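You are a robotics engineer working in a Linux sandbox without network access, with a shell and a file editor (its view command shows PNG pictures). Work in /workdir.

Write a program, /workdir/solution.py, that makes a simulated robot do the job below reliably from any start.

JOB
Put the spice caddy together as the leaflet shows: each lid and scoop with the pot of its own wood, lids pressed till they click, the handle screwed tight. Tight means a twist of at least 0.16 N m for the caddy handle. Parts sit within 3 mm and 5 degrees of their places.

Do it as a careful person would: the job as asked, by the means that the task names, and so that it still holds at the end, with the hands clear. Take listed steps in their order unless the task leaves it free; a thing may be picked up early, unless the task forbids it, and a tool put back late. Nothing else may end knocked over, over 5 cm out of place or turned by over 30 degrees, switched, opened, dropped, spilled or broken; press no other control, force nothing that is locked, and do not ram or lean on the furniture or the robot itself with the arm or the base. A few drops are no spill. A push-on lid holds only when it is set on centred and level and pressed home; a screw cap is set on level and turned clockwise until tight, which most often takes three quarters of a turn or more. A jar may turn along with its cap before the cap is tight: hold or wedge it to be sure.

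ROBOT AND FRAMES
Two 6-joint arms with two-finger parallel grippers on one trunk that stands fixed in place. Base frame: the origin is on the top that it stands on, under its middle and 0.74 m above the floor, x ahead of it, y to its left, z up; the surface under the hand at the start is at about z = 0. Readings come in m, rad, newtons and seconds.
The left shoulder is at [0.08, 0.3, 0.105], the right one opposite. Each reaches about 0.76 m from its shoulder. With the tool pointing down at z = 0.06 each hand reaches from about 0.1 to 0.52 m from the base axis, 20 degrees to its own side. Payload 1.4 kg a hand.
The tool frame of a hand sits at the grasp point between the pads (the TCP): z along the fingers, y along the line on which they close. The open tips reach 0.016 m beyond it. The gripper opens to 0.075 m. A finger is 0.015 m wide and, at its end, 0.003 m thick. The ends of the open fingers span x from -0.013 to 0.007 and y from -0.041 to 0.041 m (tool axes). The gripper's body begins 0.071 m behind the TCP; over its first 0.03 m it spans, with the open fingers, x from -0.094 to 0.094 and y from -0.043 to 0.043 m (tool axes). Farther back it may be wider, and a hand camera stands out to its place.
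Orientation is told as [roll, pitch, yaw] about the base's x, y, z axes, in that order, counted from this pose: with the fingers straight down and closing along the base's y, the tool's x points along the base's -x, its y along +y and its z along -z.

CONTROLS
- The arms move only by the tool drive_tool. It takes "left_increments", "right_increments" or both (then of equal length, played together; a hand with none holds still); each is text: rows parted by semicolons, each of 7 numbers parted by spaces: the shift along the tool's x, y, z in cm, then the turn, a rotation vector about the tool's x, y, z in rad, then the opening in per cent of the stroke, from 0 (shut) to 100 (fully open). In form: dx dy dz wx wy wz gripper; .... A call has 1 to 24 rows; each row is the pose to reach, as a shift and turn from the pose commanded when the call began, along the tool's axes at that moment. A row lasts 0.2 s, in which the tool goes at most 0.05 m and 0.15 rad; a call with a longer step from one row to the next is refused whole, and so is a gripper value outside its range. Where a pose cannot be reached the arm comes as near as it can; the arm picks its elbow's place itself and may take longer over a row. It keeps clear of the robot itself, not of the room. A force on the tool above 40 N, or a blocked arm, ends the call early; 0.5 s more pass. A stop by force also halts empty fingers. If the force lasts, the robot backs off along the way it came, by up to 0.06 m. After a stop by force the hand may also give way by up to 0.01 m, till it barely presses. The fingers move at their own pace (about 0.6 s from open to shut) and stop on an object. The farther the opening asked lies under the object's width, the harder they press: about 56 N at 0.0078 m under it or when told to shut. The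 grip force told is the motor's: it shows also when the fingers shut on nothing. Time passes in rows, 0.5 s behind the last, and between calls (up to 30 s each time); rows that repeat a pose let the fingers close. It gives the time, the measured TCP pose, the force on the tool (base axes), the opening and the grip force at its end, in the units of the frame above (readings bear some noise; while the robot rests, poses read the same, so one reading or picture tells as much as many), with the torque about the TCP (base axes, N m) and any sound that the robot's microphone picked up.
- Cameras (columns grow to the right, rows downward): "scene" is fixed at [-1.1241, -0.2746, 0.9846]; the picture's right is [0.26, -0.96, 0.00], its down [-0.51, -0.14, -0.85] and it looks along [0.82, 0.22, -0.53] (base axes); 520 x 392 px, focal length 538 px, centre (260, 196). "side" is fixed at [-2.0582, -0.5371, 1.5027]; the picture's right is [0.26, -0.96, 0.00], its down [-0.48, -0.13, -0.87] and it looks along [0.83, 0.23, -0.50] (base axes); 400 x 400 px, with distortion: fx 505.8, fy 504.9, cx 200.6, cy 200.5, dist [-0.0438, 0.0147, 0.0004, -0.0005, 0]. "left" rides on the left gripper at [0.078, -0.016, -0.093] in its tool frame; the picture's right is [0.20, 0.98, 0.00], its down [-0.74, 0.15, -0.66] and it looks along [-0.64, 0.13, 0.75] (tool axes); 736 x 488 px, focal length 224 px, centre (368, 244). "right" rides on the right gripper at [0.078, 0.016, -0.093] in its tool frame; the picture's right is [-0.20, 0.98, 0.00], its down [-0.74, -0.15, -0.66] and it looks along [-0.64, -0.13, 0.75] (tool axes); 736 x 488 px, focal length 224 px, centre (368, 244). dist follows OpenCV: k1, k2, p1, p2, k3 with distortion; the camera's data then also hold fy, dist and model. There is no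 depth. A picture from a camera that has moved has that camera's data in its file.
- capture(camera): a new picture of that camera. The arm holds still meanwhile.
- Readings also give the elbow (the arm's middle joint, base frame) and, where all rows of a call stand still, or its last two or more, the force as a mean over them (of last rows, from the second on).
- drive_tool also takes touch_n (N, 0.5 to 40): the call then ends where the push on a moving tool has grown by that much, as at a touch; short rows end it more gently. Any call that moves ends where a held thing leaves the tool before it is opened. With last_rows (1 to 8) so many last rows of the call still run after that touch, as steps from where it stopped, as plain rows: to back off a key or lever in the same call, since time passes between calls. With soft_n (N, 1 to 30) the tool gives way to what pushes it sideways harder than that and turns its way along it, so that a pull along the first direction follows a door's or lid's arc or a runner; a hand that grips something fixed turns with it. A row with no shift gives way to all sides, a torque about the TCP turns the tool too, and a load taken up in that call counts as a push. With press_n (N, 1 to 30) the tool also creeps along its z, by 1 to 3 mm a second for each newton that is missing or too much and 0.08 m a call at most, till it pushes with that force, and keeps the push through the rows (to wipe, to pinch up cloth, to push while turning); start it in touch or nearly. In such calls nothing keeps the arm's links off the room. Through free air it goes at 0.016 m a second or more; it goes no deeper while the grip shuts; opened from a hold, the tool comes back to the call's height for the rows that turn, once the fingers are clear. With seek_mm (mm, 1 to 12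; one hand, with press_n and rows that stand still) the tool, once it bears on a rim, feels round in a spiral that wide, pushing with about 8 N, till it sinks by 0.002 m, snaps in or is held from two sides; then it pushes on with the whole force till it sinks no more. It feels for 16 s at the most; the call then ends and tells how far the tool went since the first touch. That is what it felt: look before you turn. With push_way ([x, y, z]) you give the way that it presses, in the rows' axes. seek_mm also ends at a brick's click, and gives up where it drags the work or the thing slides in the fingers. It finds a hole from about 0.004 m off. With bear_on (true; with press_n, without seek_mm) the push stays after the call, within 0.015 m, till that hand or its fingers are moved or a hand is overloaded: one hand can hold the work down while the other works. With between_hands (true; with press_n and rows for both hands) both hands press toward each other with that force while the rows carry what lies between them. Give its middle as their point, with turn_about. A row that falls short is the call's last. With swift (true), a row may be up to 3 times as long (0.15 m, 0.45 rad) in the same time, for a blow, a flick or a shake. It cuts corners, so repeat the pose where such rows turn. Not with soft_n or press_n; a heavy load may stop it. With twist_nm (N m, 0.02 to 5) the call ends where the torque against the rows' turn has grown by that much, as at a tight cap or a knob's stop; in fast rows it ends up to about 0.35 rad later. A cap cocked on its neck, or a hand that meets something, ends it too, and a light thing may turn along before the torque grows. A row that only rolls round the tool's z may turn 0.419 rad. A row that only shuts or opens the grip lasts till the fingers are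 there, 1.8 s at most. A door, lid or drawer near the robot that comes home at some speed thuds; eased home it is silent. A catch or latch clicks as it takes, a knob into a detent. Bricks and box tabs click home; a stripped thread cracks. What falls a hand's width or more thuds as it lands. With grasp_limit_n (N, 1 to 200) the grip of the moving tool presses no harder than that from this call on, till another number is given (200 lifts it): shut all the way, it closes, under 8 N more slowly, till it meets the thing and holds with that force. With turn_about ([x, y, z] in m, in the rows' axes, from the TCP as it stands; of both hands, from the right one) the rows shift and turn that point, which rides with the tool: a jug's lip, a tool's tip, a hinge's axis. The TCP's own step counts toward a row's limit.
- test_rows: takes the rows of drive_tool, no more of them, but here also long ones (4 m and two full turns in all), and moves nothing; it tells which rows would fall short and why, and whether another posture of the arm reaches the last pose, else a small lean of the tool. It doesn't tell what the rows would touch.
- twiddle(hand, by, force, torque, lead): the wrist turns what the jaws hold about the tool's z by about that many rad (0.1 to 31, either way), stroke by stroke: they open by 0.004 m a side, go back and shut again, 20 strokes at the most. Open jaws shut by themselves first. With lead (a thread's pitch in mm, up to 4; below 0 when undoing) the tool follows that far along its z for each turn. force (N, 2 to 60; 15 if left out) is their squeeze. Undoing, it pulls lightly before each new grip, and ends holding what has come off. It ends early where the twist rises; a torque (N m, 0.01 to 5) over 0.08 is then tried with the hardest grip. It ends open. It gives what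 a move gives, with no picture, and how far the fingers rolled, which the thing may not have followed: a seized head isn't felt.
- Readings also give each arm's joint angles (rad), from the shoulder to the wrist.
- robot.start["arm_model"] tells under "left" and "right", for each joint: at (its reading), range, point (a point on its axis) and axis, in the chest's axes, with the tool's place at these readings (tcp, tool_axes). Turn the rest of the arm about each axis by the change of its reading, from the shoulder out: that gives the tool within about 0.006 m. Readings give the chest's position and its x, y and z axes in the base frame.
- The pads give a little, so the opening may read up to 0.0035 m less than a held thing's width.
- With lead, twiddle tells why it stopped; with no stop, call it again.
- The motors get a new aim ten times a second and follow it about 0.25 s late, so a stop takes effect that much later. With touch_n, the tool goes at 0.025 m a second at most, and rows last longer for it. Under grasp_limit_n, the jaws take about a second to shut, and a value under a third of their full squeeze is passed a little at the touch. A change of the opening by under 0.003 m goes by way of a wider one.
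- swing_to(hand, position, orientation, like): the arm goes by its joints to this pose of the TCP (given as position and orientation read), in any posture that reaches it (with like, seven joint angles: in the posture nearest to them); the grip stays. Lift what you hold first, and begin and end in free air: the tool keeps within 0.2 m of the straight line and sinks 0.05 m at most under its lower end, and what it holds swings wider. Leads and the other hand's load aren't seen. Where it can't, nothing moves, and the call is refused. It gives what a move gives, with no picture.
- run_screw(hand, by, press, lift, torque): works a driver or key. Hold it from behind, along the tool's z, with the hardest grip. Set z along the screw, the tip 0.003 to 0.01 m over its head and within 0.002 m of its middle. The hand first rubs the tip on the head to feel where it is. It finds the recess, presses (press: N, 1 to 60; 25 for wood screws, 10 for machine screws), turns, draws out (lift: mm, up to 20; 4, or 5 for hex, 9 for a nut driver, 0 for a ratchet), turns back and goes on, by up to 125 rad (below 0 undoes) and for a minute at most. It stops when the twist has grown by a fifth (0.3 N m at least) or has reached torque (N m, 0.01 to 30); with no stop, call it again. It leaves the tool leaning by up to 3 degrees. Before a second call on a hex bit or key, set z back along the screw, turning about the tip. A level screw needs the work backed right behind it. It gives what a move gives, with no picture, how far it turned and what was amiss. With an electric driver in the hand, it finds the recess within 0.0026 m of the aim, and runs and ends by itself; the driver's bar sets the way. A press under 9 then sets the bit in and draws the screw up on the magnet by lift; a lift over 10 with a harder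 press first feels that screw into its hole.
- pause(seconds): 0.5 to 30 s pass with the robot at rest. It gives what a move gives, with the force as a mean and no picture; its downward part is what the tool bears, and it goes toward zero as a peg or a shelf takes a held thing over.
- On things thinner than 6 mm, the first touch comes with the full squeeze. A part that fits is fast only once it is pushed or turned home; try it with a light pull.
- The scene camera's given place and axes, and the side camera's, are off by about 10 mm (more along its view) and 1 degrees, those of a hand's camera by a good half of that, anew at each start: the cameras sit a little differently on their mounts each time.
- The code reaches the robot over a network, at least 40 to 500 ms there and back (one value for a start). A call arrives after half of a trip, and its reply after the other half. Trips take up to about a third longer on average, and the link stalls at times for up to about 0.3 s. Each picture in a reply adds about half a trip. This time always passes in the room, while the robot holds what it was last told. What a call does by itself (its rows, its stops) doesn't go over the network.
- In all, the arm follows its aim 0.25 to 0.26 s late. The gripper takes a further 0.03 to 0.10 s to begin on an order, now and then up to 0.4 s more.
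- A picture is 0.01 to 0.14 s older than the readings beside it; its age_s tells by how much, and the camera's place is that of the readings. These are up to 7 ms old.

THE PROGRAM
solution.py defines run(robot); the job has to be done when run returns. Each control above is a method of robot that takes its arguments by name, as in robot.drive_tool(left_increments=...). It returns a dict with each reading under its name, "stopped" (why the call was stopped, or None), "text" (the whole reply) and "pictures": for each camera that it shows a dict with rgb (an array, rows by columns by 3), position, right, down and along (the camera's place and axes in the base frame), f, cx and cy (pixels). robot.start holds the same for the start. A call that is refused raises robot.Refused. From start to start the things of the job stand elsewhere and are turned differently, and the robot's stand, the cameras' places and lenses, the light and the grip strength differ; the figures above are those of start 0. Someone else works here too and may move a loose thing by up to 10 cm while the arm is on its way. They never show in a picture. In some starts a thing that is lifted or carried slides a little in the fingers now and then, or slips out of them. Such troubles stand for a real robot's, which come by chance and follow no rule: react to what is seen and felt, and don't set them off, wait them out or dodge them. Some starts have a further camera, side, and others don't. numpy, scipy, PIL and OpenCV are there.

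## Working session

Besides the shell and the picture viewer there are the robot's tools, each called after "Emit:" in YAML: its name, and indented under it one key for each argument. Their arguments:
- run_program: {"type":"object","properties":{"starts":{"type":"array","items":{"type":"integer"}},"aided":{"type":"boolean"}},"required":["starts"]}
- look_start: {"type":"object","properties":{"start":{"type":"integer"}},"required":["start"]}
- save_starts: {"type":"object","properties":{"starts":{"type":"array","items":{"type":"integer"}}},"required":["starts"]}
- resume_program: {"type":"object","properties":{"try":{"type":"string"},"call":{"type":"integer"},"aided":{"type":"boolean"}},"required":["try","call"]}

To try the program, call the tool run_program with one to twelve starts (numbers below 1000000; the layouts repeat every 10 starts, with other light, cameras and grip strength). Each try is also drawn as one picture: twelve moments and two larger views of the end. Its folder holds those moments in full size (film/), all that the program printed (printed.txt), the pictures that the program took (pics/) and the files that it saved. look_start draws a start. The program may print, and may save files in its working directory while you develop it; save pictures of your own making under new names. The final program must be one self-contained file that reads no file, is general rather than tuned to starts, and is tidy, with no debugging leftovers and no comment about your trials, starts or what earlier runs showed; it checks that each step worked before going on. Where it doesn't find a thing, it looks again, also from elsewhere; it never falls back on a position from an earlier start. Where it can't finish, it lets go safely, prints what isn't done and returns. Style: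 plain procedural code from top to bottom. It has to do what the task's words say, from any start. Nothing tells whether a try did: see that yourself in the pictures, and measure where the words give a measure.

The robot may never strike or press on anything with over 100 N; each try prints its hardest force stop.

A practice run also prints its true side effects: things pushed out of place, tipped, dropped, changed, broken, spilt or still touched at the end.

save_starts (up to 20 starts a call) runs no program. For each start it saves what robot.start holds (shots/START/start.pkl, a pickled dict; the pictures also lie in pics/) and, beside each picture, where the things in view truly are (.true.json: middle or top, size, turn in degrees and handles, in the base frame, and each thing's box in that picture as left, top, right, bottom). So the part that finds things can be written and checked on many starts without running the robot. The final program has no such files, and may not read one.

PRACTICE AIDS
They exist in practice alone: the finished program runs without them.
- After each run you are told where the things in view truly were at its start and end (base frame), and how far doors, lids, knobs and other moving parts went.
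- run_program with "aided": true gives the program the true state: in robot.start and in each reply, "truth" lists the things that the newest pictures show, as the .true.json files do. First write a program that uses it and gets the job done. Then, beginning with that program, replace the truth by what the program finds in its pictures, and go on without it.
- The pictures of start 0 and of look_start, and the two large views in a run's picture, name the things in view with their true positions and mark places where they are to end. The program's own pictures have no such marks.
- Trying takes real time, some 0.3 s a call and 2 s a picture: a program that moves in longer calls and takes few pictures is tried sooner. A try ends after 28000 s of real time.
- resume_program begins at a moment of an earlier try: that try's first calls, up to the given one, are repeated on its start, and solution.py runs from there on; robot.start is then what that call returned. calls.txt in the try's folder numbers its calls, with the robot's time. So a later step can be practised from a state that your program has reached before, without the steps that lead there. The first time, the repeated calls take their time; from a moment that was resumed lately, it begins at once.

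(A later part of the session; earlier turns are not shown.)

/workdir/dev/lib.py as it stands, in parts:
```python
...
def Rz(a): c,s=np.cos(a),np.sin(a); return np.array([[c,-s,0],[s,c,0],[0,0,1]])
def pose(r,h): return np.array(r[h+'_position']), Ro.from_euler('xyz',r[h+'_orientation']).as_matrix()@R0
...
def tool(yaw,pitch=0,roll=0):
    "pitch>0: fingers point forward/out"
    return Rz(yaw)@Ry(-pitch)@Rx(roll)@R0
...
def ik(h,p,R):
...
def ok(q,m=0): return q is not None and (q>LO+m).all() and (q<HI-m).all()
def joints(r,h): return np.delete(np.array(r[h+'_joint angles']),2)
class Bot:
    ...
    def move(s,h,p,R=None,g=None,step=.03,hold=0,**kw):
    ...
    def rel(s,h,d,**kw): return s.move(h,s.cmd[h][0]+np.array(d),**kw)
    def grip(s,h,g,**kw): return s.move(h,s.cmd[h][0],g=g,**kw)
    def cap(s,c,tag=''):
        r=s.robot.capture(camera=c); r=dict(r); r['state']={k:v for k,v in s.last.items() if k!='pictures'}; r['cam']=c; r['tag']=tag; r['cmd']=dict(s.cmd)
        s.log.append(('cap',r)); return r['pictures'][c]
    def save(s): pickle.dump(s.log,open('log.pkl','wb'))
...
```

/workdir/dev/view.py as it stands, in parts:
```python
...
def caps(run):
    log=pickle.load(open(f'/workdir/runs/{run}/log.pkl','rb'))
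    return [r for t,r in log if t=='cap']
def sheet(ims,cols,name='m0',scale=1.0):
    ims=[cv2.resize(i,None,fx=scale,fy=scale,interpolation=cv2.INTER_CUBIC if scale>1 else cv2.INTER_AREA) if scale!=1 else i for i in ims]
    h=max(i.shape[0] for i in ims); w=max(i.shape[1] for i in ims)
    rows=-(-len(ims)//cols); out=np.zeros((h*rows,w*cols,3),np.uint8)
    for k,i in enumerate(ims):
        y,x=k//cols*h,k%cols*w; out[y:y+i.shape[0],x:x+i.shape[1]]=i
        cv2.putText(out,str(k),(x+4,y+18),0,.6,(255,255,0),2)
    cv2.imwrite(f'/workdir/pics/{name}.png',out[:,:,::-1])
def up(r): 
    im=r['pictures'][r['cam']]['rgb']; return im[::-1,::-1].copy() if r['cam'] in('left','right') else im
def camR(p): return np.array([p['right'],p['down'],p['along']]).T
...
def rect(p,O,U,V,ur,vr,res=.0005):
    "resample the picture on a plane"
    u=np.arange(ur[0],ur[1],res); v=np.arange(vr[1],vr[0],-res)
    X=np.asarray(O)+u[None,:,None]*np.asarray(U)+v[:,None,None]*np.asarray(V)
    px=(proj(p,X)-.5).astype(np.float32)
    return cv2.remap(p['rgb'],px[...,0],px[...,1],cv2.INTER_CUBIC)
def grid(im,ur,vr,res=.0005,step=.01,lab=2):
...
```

View /workdir/pics/m0.png

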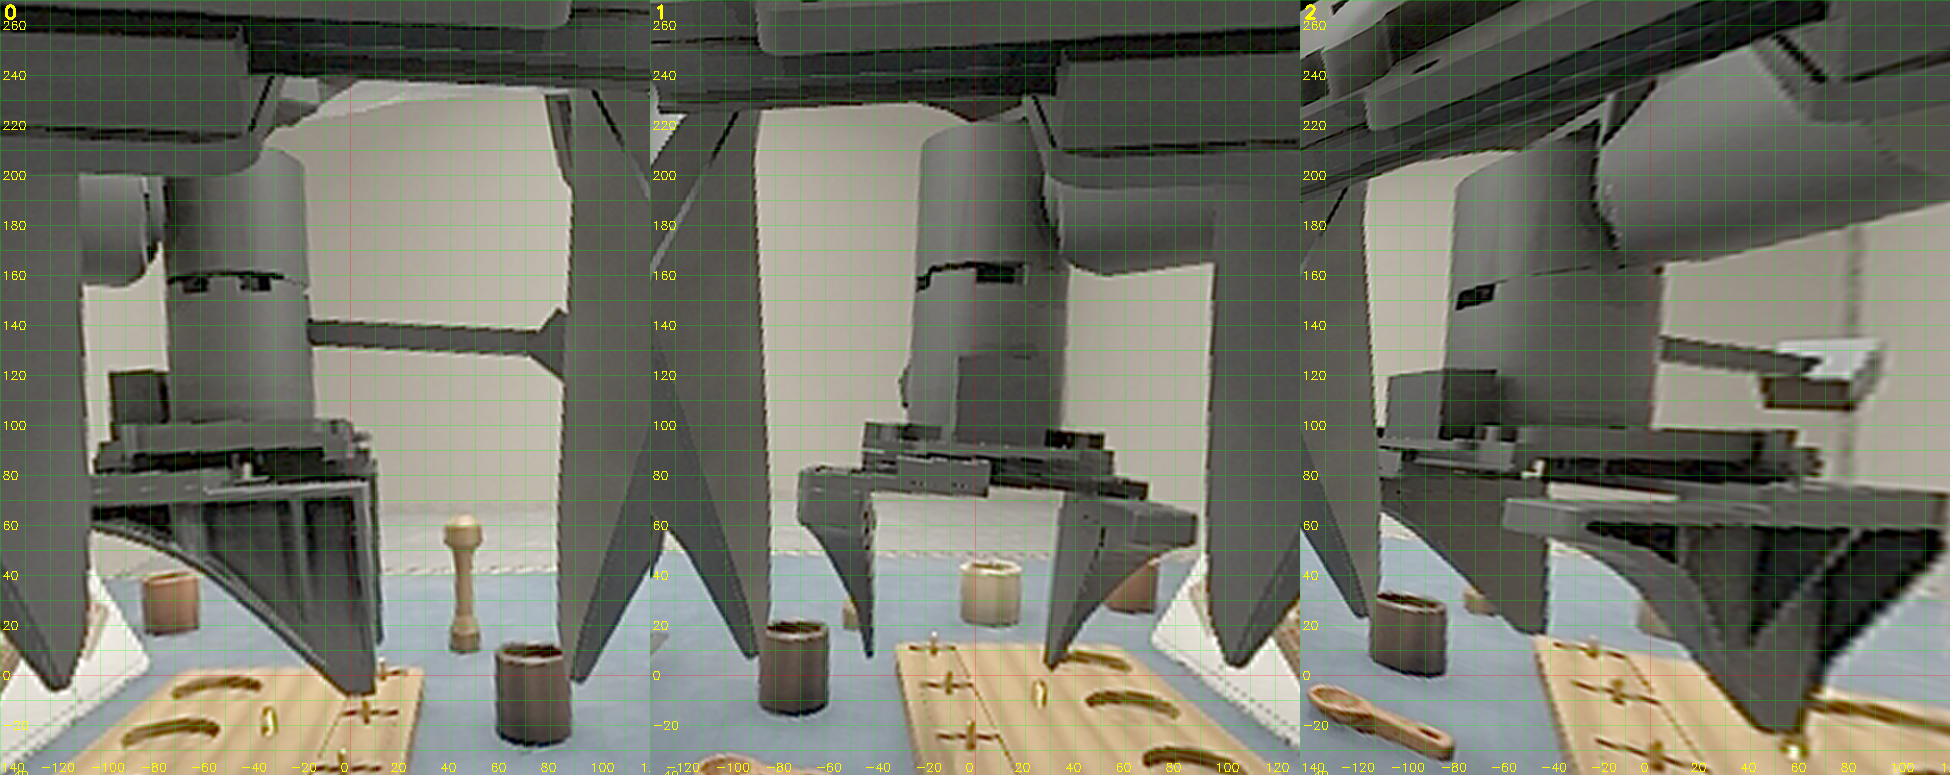

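```bash
cd /workdir/dev; python3 -c "
from view import *
from lib import *
c=[r for r in caps('004_start4') if r['tag']=='board']
ims=[]
for k in (10,0,6,13):
    r=c[k]; p=r['pictures']['left']; t=[t for t in r['truth'] if t['name']=='caddy board'][0]
    R=Rz(np.radians(t['yaw'])); O=np.array(t['centre']); O[2]=.02
    ur=(-.16,.16); vr=(-.11,.11)
    ims.append(grid(rect(p,O,R[:,0],R[:,1],ur,vr,.00033),ur,vr,.00033))
sheet(ims,2)
sheet([up(c[10])[170:480,180:736]],1,'m1',3)
"
```

```text
(no output)
```

View /workdir/pics/m0.png

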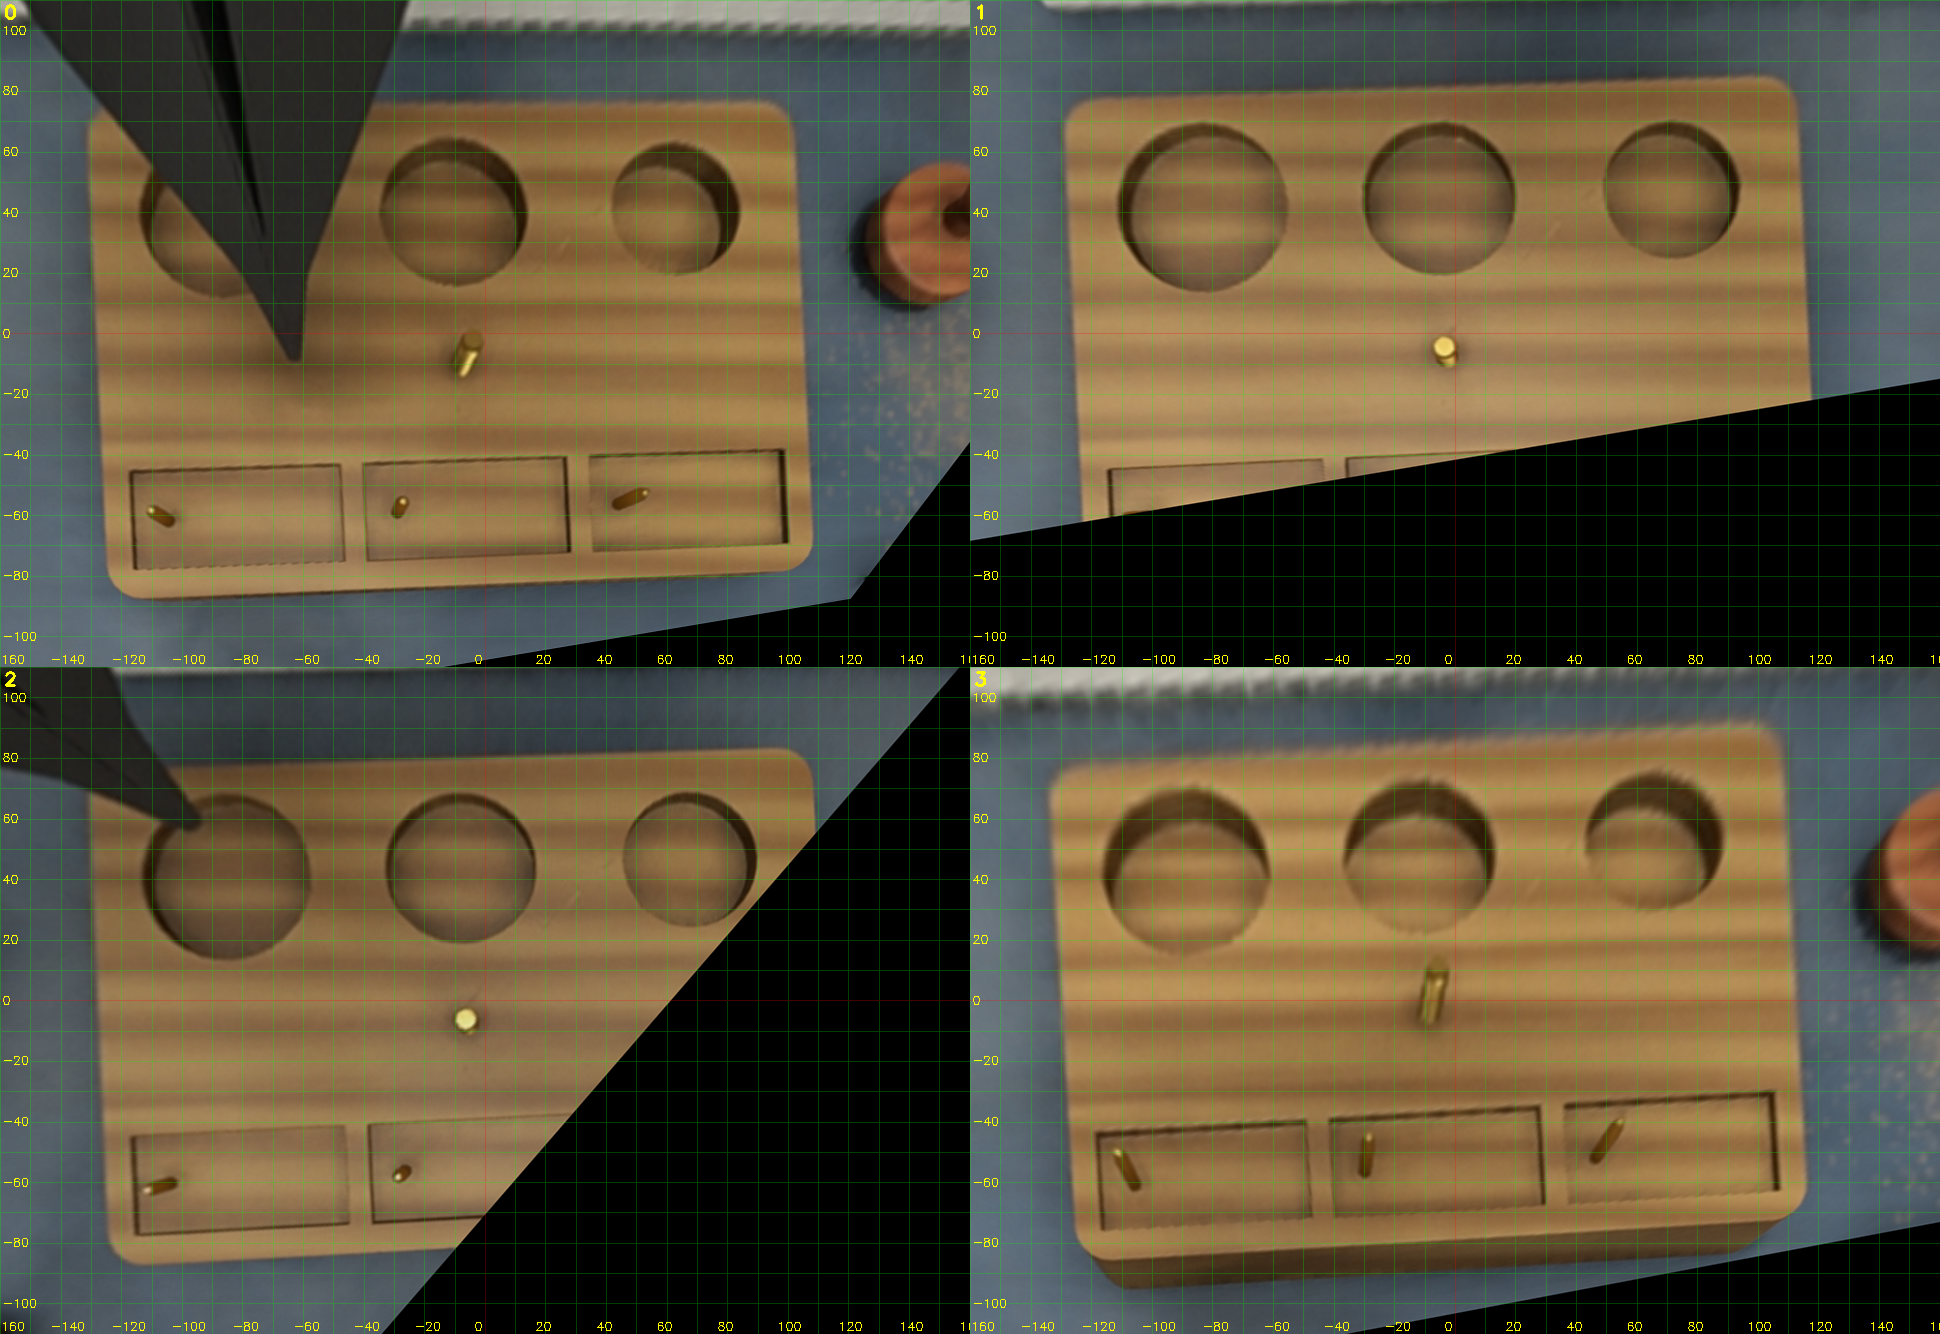

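View /workdir/pics/m1.png

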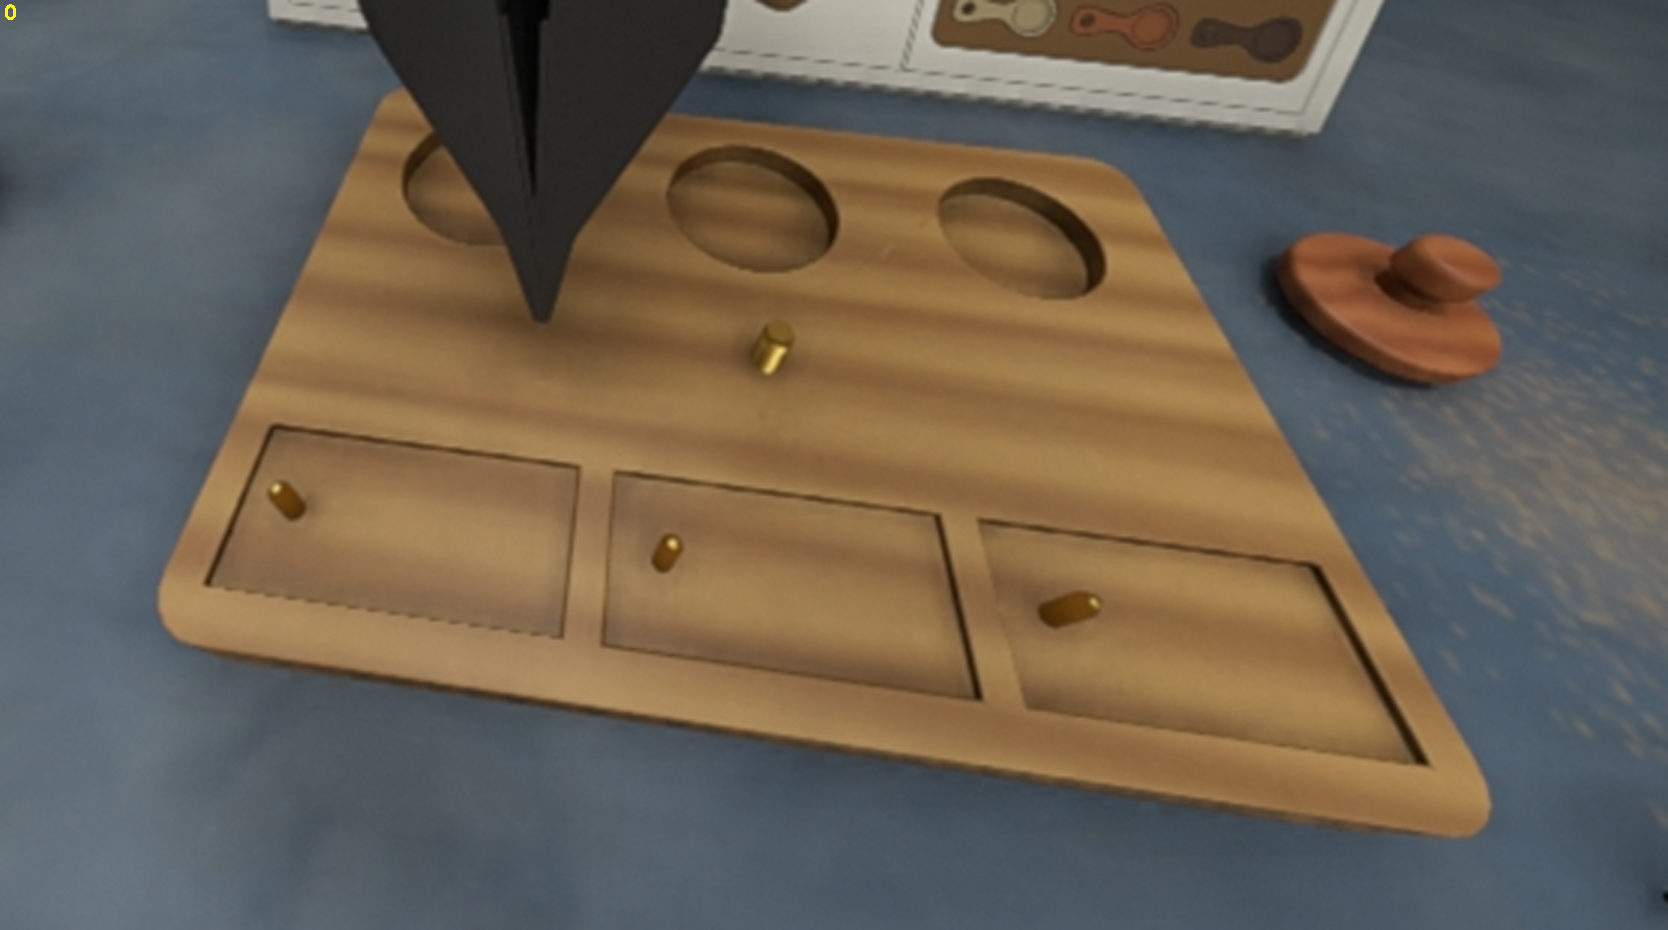

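```bash
cd /workdir/dev; cat > fit0.py <<'EOF'
from view import *
from lib import *
from scipy.optimize import least_squares
def T(R,p): M=np.eye(4); M[:3,:3]=R; M[:3,3]=p; return M
def ex(v): return T(Ro.from_rotvec(v[3:]).as_matrix(),v[:3])
def lg(M): return np.r_[M[:3,3],Ro.from_matrix(M[:3,:3]).as_rotvec()]
inv=np.linalg.inv
def orth(R): u,_,v=np.linalg.svd(R); return u@v
def camT(p): return T(orth(camR(p)),p['position'])
def pj(p,M,X):
    c=X@M[:3,:3].T+M[:3,3]; return c[:,:2]/np.maximum(c[:,2:],1e-3)*p['f']+[p['cx']-.5,p['cy']-.5]
def circ(c,r,n=48,a0=0,a1=2*np.pi):
    a=a0+(np.arange(n)+.5)/n*(a1-a0); N=np.c_[np.cos(a),np.sin(a),0*a]; return np.array(c)+r*N,N
def line(a,b,n,N):
    t=((np.arange(n)+.5)/n)[:,None]; return np.array(a)*(1-t)+np.array(b)*t,np.tile(np.array(N,float),(n,1))
def rrect(cx,cy,a,b,r,z,n=20):
    o=[line((cx-a+r,cy+b,z),(cx+a-r,cy+b,z),2*n,(0,1,0)),line((cx-a+r,cy-b,z),(cx+a-r,cy-b,z),2*n,(0,-1,0)),line((cx+a,cy-b+r,z),(cx+a,cy+b-r,z),n,(1,0,0)),line((cx-a,cy-b+r,z),(cx-a,cy+b-r,z),n,(-1,0,0))]
    if r>.003:
        for k,(sx,sy) in enumerate([(1,1),(-1,1),(-1,-1),(1,-1)]): o.append(circ((cx+sx*(a-r),cy+sy*(b-r),z),r,4,k*np.pi/2,(k+1)*np.pi/2))
    return np.vstack([x[0] for x in o]),np.vstack([x[1] for x in o])
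G0=dict(b=.0845,cr=.012,th=.02,sx=.08,sy=.046,r0=.029,r1=.0265,r2=.024,sd=.008,qx=.08,qy=-.056,qa=.036,qb=.017,ux=0,uy=-.005,ur=.004,uh=.014)
def board(g):
    "z=0 at the top; kinds: outward normal N in plane"
    o=[(*rrect(0,0,.125,g['b'],g['cr'],0),'top'),(*rrect(0,0,.125,g['b'],g['cr'],-g['th']),'bot')]
    for k in range(3):
        o.append((*circ(((k-1)*g['sx'],g['sy'],0),g['r%d'%k]),'rim'))
        o.append((*circ(((k-1)*g['sx'],g['sy'],-g['sd']),g['r%d'%k]),'floor'))
        o.append((*rrect((k-1)*g['qx'],g['qy'],g['qa'],g['qb'],.002,0,6),'slot'))
    o.append((*circ((g['ux'],g['uy'],g['uh']),g['ur'],12),'stud'))
    return np.vstack([x[0] for x in o]),np.vstack([x[1] for x in o]),np.concatenate([[x[2]]*len(x[0]) for x in o])
def search(img,u,n,w,pol):
    t=np.arange(-w-1,w+1.01,.5); tg=np.c_[-n[:,1],n[:,0]]
    pr=0
    for s in (-1,0,1):
        P=(u[:,None]+t[None,:,None]*n[:,None]+s*tg[:,None]).astype(np.float32)
        pr=pr+cv2.remap(img,P[...,0],P[...,1],cv2.INTER_CUBIC,borderMode=cv2.BORDER_REPLICATE)/3
    g=pr[:,2:]-pr[:,:-2]; t=t[1:-1]
    e=np.einsum('ijk,ik->ij',g,pol); e=np.where((np.abs(pol).sum(1)==0)[:,None],np.linalg.norm(g,axis=2)/1.7,e)
    k=np.argmax((e*np.exp(-.5*(t/w/1.2)**2))[:,1:-1],1)+1; i=np.arange(len(u))
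    a,b,c=e[i,k-1],e[i,k],e[i,k+1]
    d=np.clip(.5*(a-c)/np.minimum(a-2*b+c,-1e-6),-1,1)
    return t[k]+.5*d,np.where((b>=a)&(b>=c),b,0)
def meas(p,M,g,w):
    X,N,K=board(g); C=inv(M)[:3,3]; V=C-X; V/=np.linalg.norm(V,axis=1)[:,None]; face=(V*N).sum(1)
    u=pj(p,M,X); tg=pj(p,M,X+1e-4*np.c_[-N[:,1],N[:,0],0*N[:,0]])-u; n=np.c_[tg[:,1],-tg[:,0]]; n/=np.linalg.norm(n,axis=1)[:,None]
    n*=np.sign(((pj(p,M,X+1e-4*N)-u)*n).sum(1))[:,None]
    img=p['rgb'].astype(np.float32)
    pol=np.zeros((len(X),3)); L=np.ones(3)/3
    vis=(u[:,0]>4)&(u[:,0]<731)&(u[:,1]>4)&(u[:,1]<483)
    pol[(K=='top')&(face<0)]=[-1,0,1]; pol[(K=='top')&(face>=0)]=-L; vis&=~((K=='top')&(face>0)&(face<.12))
    pol[K=='bot']=[-1,0,1]; vis&=~((K=='bot')&(face<.15))
    pol[K=='rim']=L; pol[K=='floor']=-L; vis&=~((K=='floor')&(face>-.35)); vis&=~((K=='rim')&(face<0)&(face>-.25))
    pol[K=='slot']=L; vis&=~((K=='slot')&(face<0)&(face>-.5))
    pol[K=='stud']=0
    if w>3: vis&=(K!='slot')&(K!='floor')&(K!='stud')
    r=p['rgb'].astype(int); dark=cv2.dilate(((r.max(2)<70)&(np.abs(r[...,0]-r[...,2])<10)).astype(np.uint8),np.ones((7,7)))
    dark=cv2.dilate(cv2.morphologyEx(((r.max(2)<70)&(np.abs(r[...,0]-r[...,2])<10)).astype(np.uint8),cv2.MORPH_OPEN,np.ones((4,4))),np.ones((9,9)))
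    ui=np.clip(u.round().astype(int),0,[735,487]); vis&=dark[ui[:,1],ui[:,0]]==0
    d,e=search(img,u,n,w,pol); vis&=e>4
    return np.nonzero(vis)[0],(u+d[:,None]*n)[vis],n[vis],np.minimum(e[vis]/20,1)**.5
def fitpose(p,M,g):
    for w in (25,15,10,6,4,3,2):
        i,u,n,e=meas(p,M,g,w); X=board(g)[0][i]
        s=least_squares(lambda v:((pj(p,M@ex(v),X)-u)*n).sum(1)*e,np.zeros(6),loss='cauchy',f_scale=w/6,x_scale=[.01]*3+[.05]*3)
        M=M@ex(s.x)
    return M,np.median(np.abs(s.fun)),len(i)
def trueB(r,th=.02):
    t=[t for t in r['truth'] if t['name']=='caddy board'][0]; return T(Rz(np.radians(t['yaw'])),[*t['centre'][:2],th])
def draw(p,M,X,sc=2,col=(0,255,0),im=None):
    if im is None: im=cv2.resize(p['rgb'],None,fx=sc,fy=sc,interpolation=cv2.INTER_CUBIC)
    for u in (pj(p,M,X)+.5)*sc-.5:
        if abs(u).max()<1e4: cv2.circle(im,(int(u[0]*16),int(u[1]*16)),12,col,-1,cv2.LINE_AA,4)
    return im
if __name__=='__main__':
    c=[r for r in caps('004_start4') if r['tag']=='board']; P=[r['pictures']['left'] for r in c]
    g=dict(G0); Ms=[]
    for r,p in zip(c,P):
        M,e,n=fitpose(p,inv(camT(p))@trueB(r),g); Ms.append(M); print(round(e,2),n,end='; ')
    keys=list(g)
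    for w in (3,3,2,2):
        ms=[meas(p,M,g,w) for p,M in zip(P,Ms)]
        def f(v):
            X=board(dict(zip(keys,v)))[0]; v=v[len(keys):].reshape(-1,6)
            return np.concatenate([((pj(p,M@ex(x),X[i])-u)*n).sum(1)*e for p,M,x,(i,u,n,e) in zip(P,Ms,v,ms)])
        s=least_squares(f,np.r_[list(g.values()),np.zeros(6*len(P))],loss='cauchy',f_scale=.4,x_scale=.01,max_nfev=15)
        g=dict(zip(keys,s.x)); Ms=[M@ex(x) for M,x in zip(Ms,s.x[len(keys):].reshape(-1,6))]
        print({k:round(float(v)*1000,2) for k,v in g.items()},np.median(np.abs(s.fun)))
    for r,p,M in zip(c,P,Ms):
        Tc=trueB(r,g['th'])@inv(M); Pp,R=pose(r['state'],'left'); Tt=T(R,Pp); E=inv(Tt)@Tc@inv(camT(p))@Tt; v=lg(E)
        print((R@v[:3]*1000).round(1),np.degrees(R@v[3:]).round(1),'tool',(v[:3]*1000).round(1),np.degrees(v[3:]).round(1),joints(r['state'],'left'))
    sheet([draw(P[k],Ms[k],board(g)[0])[::-1,::-1][330:,200:1400] for k in (10,13,9,12)],2,scale=.85)
    pickle.dump((g,Ms),open('board0.pkl','wb'))
EOF
time python3 fit0.py
```

```text
0.19 245; 0.2 217; 0.2 231; 0.21 170; 0.17 143; 0.18 215; 0.22 235; 0.22 216; 0.21 251; 0.25 238; 0.19 207; 0.18 219; 0.19 219; 0.24 380; {'b': 84.67, 'cr': 12.5, 'th': 18.78, 'sx': 79.98, 'sy': 46.07, 'r0': 28.63, 'r1': 26.16, 'r2': 23.64, 'sd': 7.95, 'qx': 79.81, 'qy': -57.68, 'qa': 36.12, 'qb': 17.21, 'ux': 0.14, 'uy': -5.98, 'ur': 3.44, 'uh': 13.51} 0.12674440805356108
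{'b': 84.59, 'cr': 12.62, 'th': 18.74, 'sx': 79.87, 'sy': 46.29, 'r0': 28.52, 'r1': 26.03, 'r2': 23.54, 'sd': 8.06, 'qx': 79.8, 'qy': -57.52, 'qa': 36.27, 'qb': 17.39, 'ux': 0.01, 'uy': -7.56, 'ur': 2.72, 'uh': 14.12} 0.08712003357415976
{'b': 84.58, 'cr': 12.63, 'th': 18.74, 'sx': 79.87, 'sy': 46.29, 'r0': 28.51, 'r1': 26.03, 'r2': 23.54, 'sd': 8.05, 'qx': 79.79, 'qy': -57.5, 'qa': 36.28, 'qb': 17.37, 'ux': 0.01, 'uy': -7.57, 'ur': 3.02, 'uh': 14.23} 0.07989642263397904
{'b': 84.59, 'cr': 12.58, 'th': 18.74, 'sx': 79.88, 'sy': 46.29, 'r0': 28.51, 'r1': 26.03, 'r2': 23.54, 'sd': 8.05, 'qx': 79.79, 'qy': -57.5, 'qa': 36.28, 'qb': 17.37, 'ux': 0.01, 'uy': -7.57, 'ur': 3.03, 'uh': 14.18} 0.08074278874108881
[-1.9 -2.5  6. ] [-1.3 -0.1 -2.7] tool [ 0.8 -2.5 -6.2] [ 1.8 -0.1  2.5] [0.129 0.358 1.286 1.314 1.583 0.126]
[-0.  -3.5  5.8] [-1.9 -0.2 -2.7] tool [-0.  -3.5 -5.8] [ 1.9 -0.2  2.7] [0.12  0.606 1.086 1.438 1.578 0.119]
[ 0.2 -2.4  4.4] [-2.1  0.1 -2.3] tool [-1.6 -1.7 -4.4] [ 1.6 -1.2  2.3] [ 0.319  0.565  1.059  1.531  1.574 -0.368]
[-0.8 -1.8  3.7] [-2.1  0.6 -2.3] tool [-1.6 -1.1 -3.7] [ 1.  -1.9  2.4] [ 0.471  0.442  1.278  1.436  1.573 -0.918]
[-3.2 -1.2  5.5] [-1.3 -1.2 -3. ] tool [-1.8 -3.4 -5.3] [ 0.8 -1.7  2.9] [ 0.234  0.164  1.356  1.325  1.265 -0.773]
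[-4.1 -4.6  5.4] [-0.6 -0.1 -3.3] tool [ 1.9 -4.7 -6.5] [ 1.7 -0.1  2.8] [0.148 0.232 1.258 1.3   1.614 0.127]
[ 0.4 -4.3  7.1] [-1.7 -0.5 -2.7] tool [ 2.2 -3.6 -7.2] [1.7 0.8 2.7] [-0.072  0.396  1.314  1.412  1.578  0.616]
[ 0.9 -4.2  7.8] [-2.  -0.3 -2.7] tool [ 3.9 -1.6 -7.9] [0.7 1.9 2.7] [-0.127  0.237  1.588  1.325  1.574  1.255]
[1.2 0.5 7.9] [-1.8 -1.8 -2. ] tool [-1.3 -2.1 -7.6] [ 1.8 -1.1  2.5] [-0.023  0.431  1.311  1.398  1.234 -0.016]
[-0.  -2.6  6.1] [-2.  -0.2 -2.6] tool [ 0.1 -2.6 -6.1] [ 2.  -0.2  2.6] [0.134 0.396 1.573 1.183 1.564 0.131]
[-0.1 -3.2  6. ] [-2.  -0.2 -2.6] tool [ 0.2 -3.3 -5.9] [ 1.9 -0.2  2.6] [0.147 0.283 1.728 1.143 1.564 0.143]
[-1.5 -2.7  4.8] [-2.   0.4 -2.6] tool [-1.6 -2.6 -4.8] [ 1.4 -1.5  2.6] [ 0.44   0.29   1.709  1.143  1.566 -0.602]
[-2.1 -3.7  5.8] [-1.4 -0.  -3.3] tool [ 1.1 -3.7 -6. ] [ 1.9 -0.   3. ] [0.131 0.44  1.482 1.051 1.588 0.12 ]
[-5.8 -4.4  4.7] [ 0.2  0.1 -3.3] tool [ 2.6 -4.4 -7. ] [1.5 0.1 2.9] [ 0.251 -0.408  2.126  0.909  1.691  0.218]
real	0m31.729s
user	0m22.590s
sys	0m9.637s
```

View /workdir/pics/m0.png

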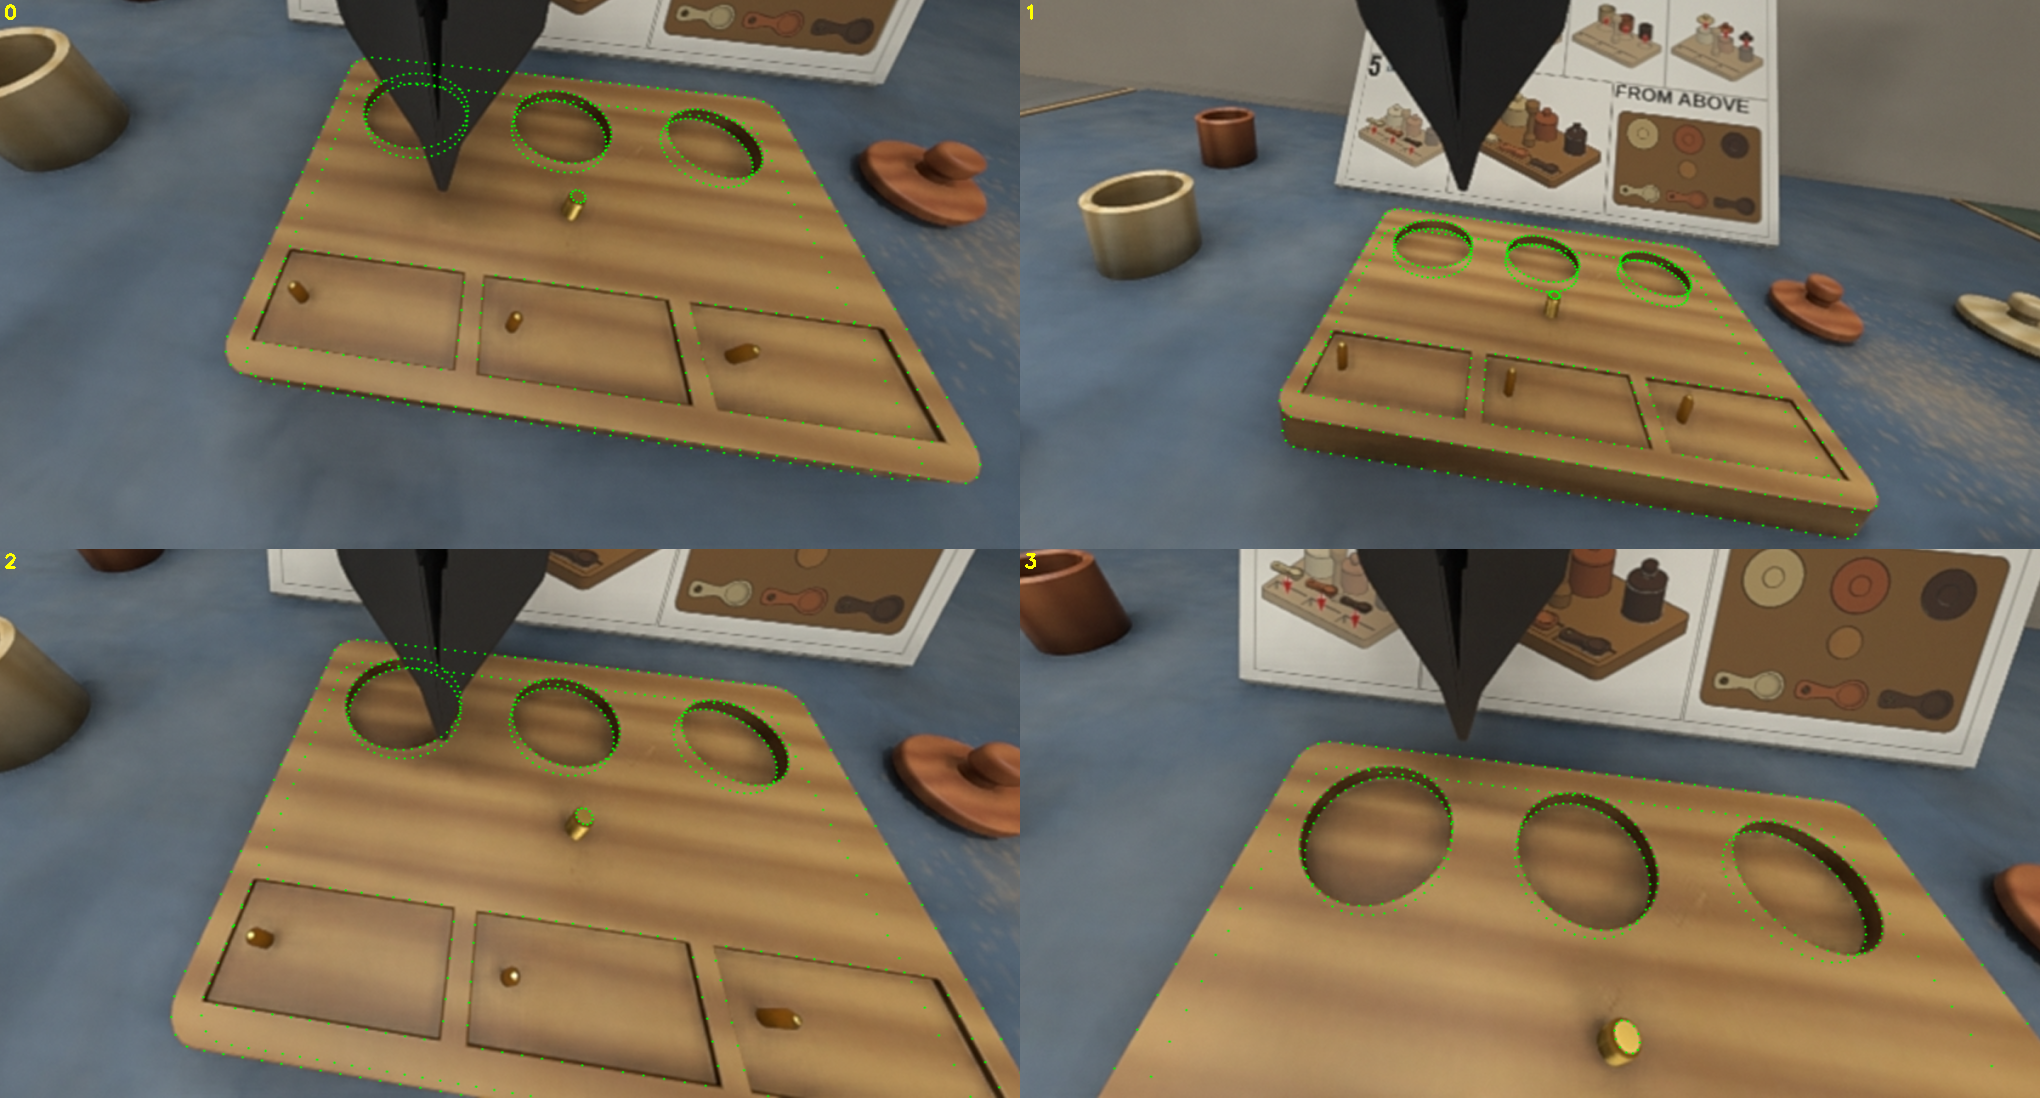

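```bash
cd /workdir; cat >> dev/lib.py <<'EOF'
def truth(b,name):
    for t,r in b.log[::-1]:
        for x in r.get('truth',[]):
            if x['name']==name: return x
EOF
cat > solution.py <<'EOF'
import sys; sys.path.insert(0,'/workdir/dev')
from lib import *
d=np.radians
def run(robot):
    b=Bot(robot)
    def views(h,name,lst):
        for yaw,pt,fwd,z in lst:
            c=np.array(truth(b,name)['centre']); R=tool(d(yaw),d(pt))
            p=np.r_[c[:2]+fwd*np.array([np.cos(d(yaw)),np.sin(d(yaw))]),z]
            if not ok(ik(h,p,R)): print('skip',name,yaw,pt); continue
            b.move(h,p,R,hold=2); b.cap(h,name)
    try:
        # right: ash scoop and lids
        b.move('right',[.42,-.25,.1])
        views('right','ash spice scoop',[(0,0,.04,.06),(0,0,0,.04),(60,0,.04,.05),(-60,0,.04,.05),(28,20,0,.04),(28,45,0,.05),(28,45,-.03,.04)])
        b.rel('right',[0,0,.05])
        views('right','ash pot lid',[(25,45,0,.08),(25,45,-.01,.04)])
        b.rel('right',[0,0,.05])
        views('right','ash pot lid',[(25,0,.02,.07),(25,0,0,.05)])
        c=np.array(truth(b,'ash pot lid')['centre'])
        b.move('right',[c[0],c[1],.028],hold=2); b.cap('right','ash pot lid')
        r=b.grip('right',0); print(r['text']); b.cap('right','ash pot lid')
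        b.rel('right',[0,0,.1]); b.cap('right','held lid')
        b.move('right',[.3,-.02,.14],tool(d(0),0)); b.cap('right','held lid')
        # left: handle and pots
        b.move('left',[.22,.5,.15])
        b.move('left',[.25,.44,.15],tool(d(35),0),hold=2); b.cap('left','caddy handle')
        b.move('left',[.29,.46,.16],tool(d(35),0),hold=2); b.cap('left','caddy handle')
        b.move('left',[.27,.45,.16],tool(d(35),d(20)),hold=2); b.cap('left','caddy handle')
        b.move('left',[.33,.36,.16],tool(d(0),d(20)),hold=2)
        b.move('left',[.36,.36,.14],tool(d(90),d(10)),hold=2); b.cap('left','ash spice pot')
        b.move('left',[.37,.42,.08],tool(d(70),d(10)),hold=2); b.cap('left','ash spice pot')
        b.move('left',[.37,.40,.07],tool(d(60),d(40)),hold=2); b.cap('left','ash spice pot')
        b.move('left',[.33,.36,.16],tool(d(0),d(20)),hold=2)
        b.move('left',[.28,.14,.16],tool(d(-50),d(20)),hold=2); b.cap('left','x')
        b.move('left',[.29,.10,.15],tool(d(-65),d(45)),hold=2); b.cap('left','under lid')
        b.move('left',[.29,.07,.09],tool(d(-65),d(45)),hold=2); b.cap('left','under lid')
        b.cap('scene')
    finally: b.save()
EOF
```

```text
(no output)
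```

Emit:
run_program:
  starts: [4]
  aided: true

```text
start 4: the program ran to its end; ended at 87 s after 55 calls; force stops 0; side effects: caddy ash lid is still touched; picture: runs/005_start4/film.png
truly, at the start (base frame, m): caddy board middle [0.378, 0.251, 0.017], turned -88.0 degrees; ash spice pot middle [0.379, 0.466, 0.025], turned 27.0 degrees; ash spice scoop middle [0.455, -0.253, 0.007], turned 118.0 degrees; cherry spice pot middle [0.529, 0.523, 0.025], turned -146.0 degrees; cherry spice scoop middle [0.213, 0.116, 0.007], turned 179.0 degrees; walnut spice pot middle [0.216, 0.24, 0.025], turned -170.0 degrees; walnut spice scoop middle [0.359, -0.176, 0.007], turned -99.0 degrees; ash pot lid middle [0.44, -0.147, 0.016], turned 146.0 degrees; cherry pot lid middle [0.424, 0.003, 0.016], turned -40.0 degrees; walnut pot lid middle [0.075, -0.082, 0.016], turned -30.0 degrees; caddy handle middle [0.254, 0.432, 0.056], turned 166.0 degrees; oiled scoop middle [0.341, -0.543, 0.024], turned 0.0 degrees; scoop rest middle [0.266, -0.08, 0.007], turned -90.0 degrees; oiled spoon middle [0.158, -0.531, 0.02], turned 0.0 degrees; oiled scoop middle [0.341, -0.634, 0.024], turned 0.0 degrees; oiled scoop rest middle [0.336, -0.635, 0.007], turned -90.0 degrees
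truly, at the end (base frame, m): caddy board middle [0.378, 0.251, 0.017], turned -88.0 degrees; ash spice pot middle [0.379, 0.466, 0.025], turned 27.0 degrees; ash spice scoop middle [0.455, -0.253, 0.007], turned 118.0 degrees; cherry spice pot middle [0.529, 0.523, 0.025], turned -146.0 degrees; cherry spice scoop middle [0.213, 0.116, 0.007], turned 179.0 degrees; walnut spice pot middle [0.216, 0.24, 0.025], turned -170.0 degrees; walnut spice scoop middle [0.359, -0.176, 0.007], turned -99.0 degrees; ash pot lid middle [0.302, -0.024, 0.103], turned 121.0 degrees; cherry pot lid middle [0.424, 0.003, 0.016], turned -40.0 degrees; walnut pot lid middle [0.075, -0.082, 0.016], turned -30.0 degrees; caddy handle middle [0.254, 0.432, 0.056], turned 166.0 degrees; scoop rest middle [0.266, -0.08, 0.007], turned -90.0 degrees; leaflet middle [0.602, 0.185, 0.133], turned -89.0 degrees
time_s: 44.5
left_position: [0.219, 0.5127, 0.1269]
left_orientation: [0.004, -0.002, 0.002]
left_ft_force: [0.2, 0.3, 0.3]
left_mean force: [-0.32, -0.1, -0.1]
left_torque: [0.0, 0.0, 0.01]
left_opening: 0.0749
left_finger_force: 0.0
left_joint angles: [-0.808, 0.079, 0.0, 1.737, 1.323, 1.573, -0.806]
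left_elbow: [0.0895, 0.3301, 0.3679]
right_position: [0.4405, -0.1467, 0.0246]
right_orientation: [0.007, 0.01, 0.434]
right_ft_force: [2.2, 0.7, 0.6]
right_mean force: [2.41, 0.4, 0.41]
right_torque: [0.05, 0.01, 0.0]
right_opening: 0.0544
right_finger_force: 59.9
right_joint angles: [0.386, 0.78, 0.0, 1.141, 1.23, 1.566, -0.049]
right_elbow: [0.2499, -0.2201, 0.2926]
right joints allow a turn about the tool's z of: [2.094, -2.094]
chest position: [-0.0001, -0.0001, 0.1049]
chest axes: [[1.0, 0.0, 0.0], [0.0, 1.0, 0.0], [0.0, 0.0, 1.0]]
```

```bash
cd /workdir/dev; python3 -c "
from view import *
c=caps('005_start4')
print([(k,r['tag']) for k,r in enumerate(c)])
sheet([up(r) for r in c],5,'m0',.56)
sheet([up(r)[150:450,200:550] for r in c[:6]],3,'m1',2)
"
```

```text
[(0, 'ash spice scoop'), (1, 'ash spice scoop'), (2, 'ash spice scoop'), (3, 'ash spice scoop'), (4, 'ash spice scoop'), (5, 'ash spice scoop'), (6, 'ash spice scoop'), (7, 'ash pot lid'), (8, 'ash pot lid'), (9, 'ash pot lid'), (10, 'ash pot lid'), (11, 'ash pot lid'), (12, 'ash pot lid'), (13, 'held lid'), (14, 'held lid'), (15, 'caddy handle'), (16, 'caddy handle'), (17, 'caddy handle'), (18, 'ash spice pot'), (19, 'ash spice pot'), (20, 'ash spice pot'), (21, 'x'), (22, 'under lid'), (23, 'under lid'), (24, '')]
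```

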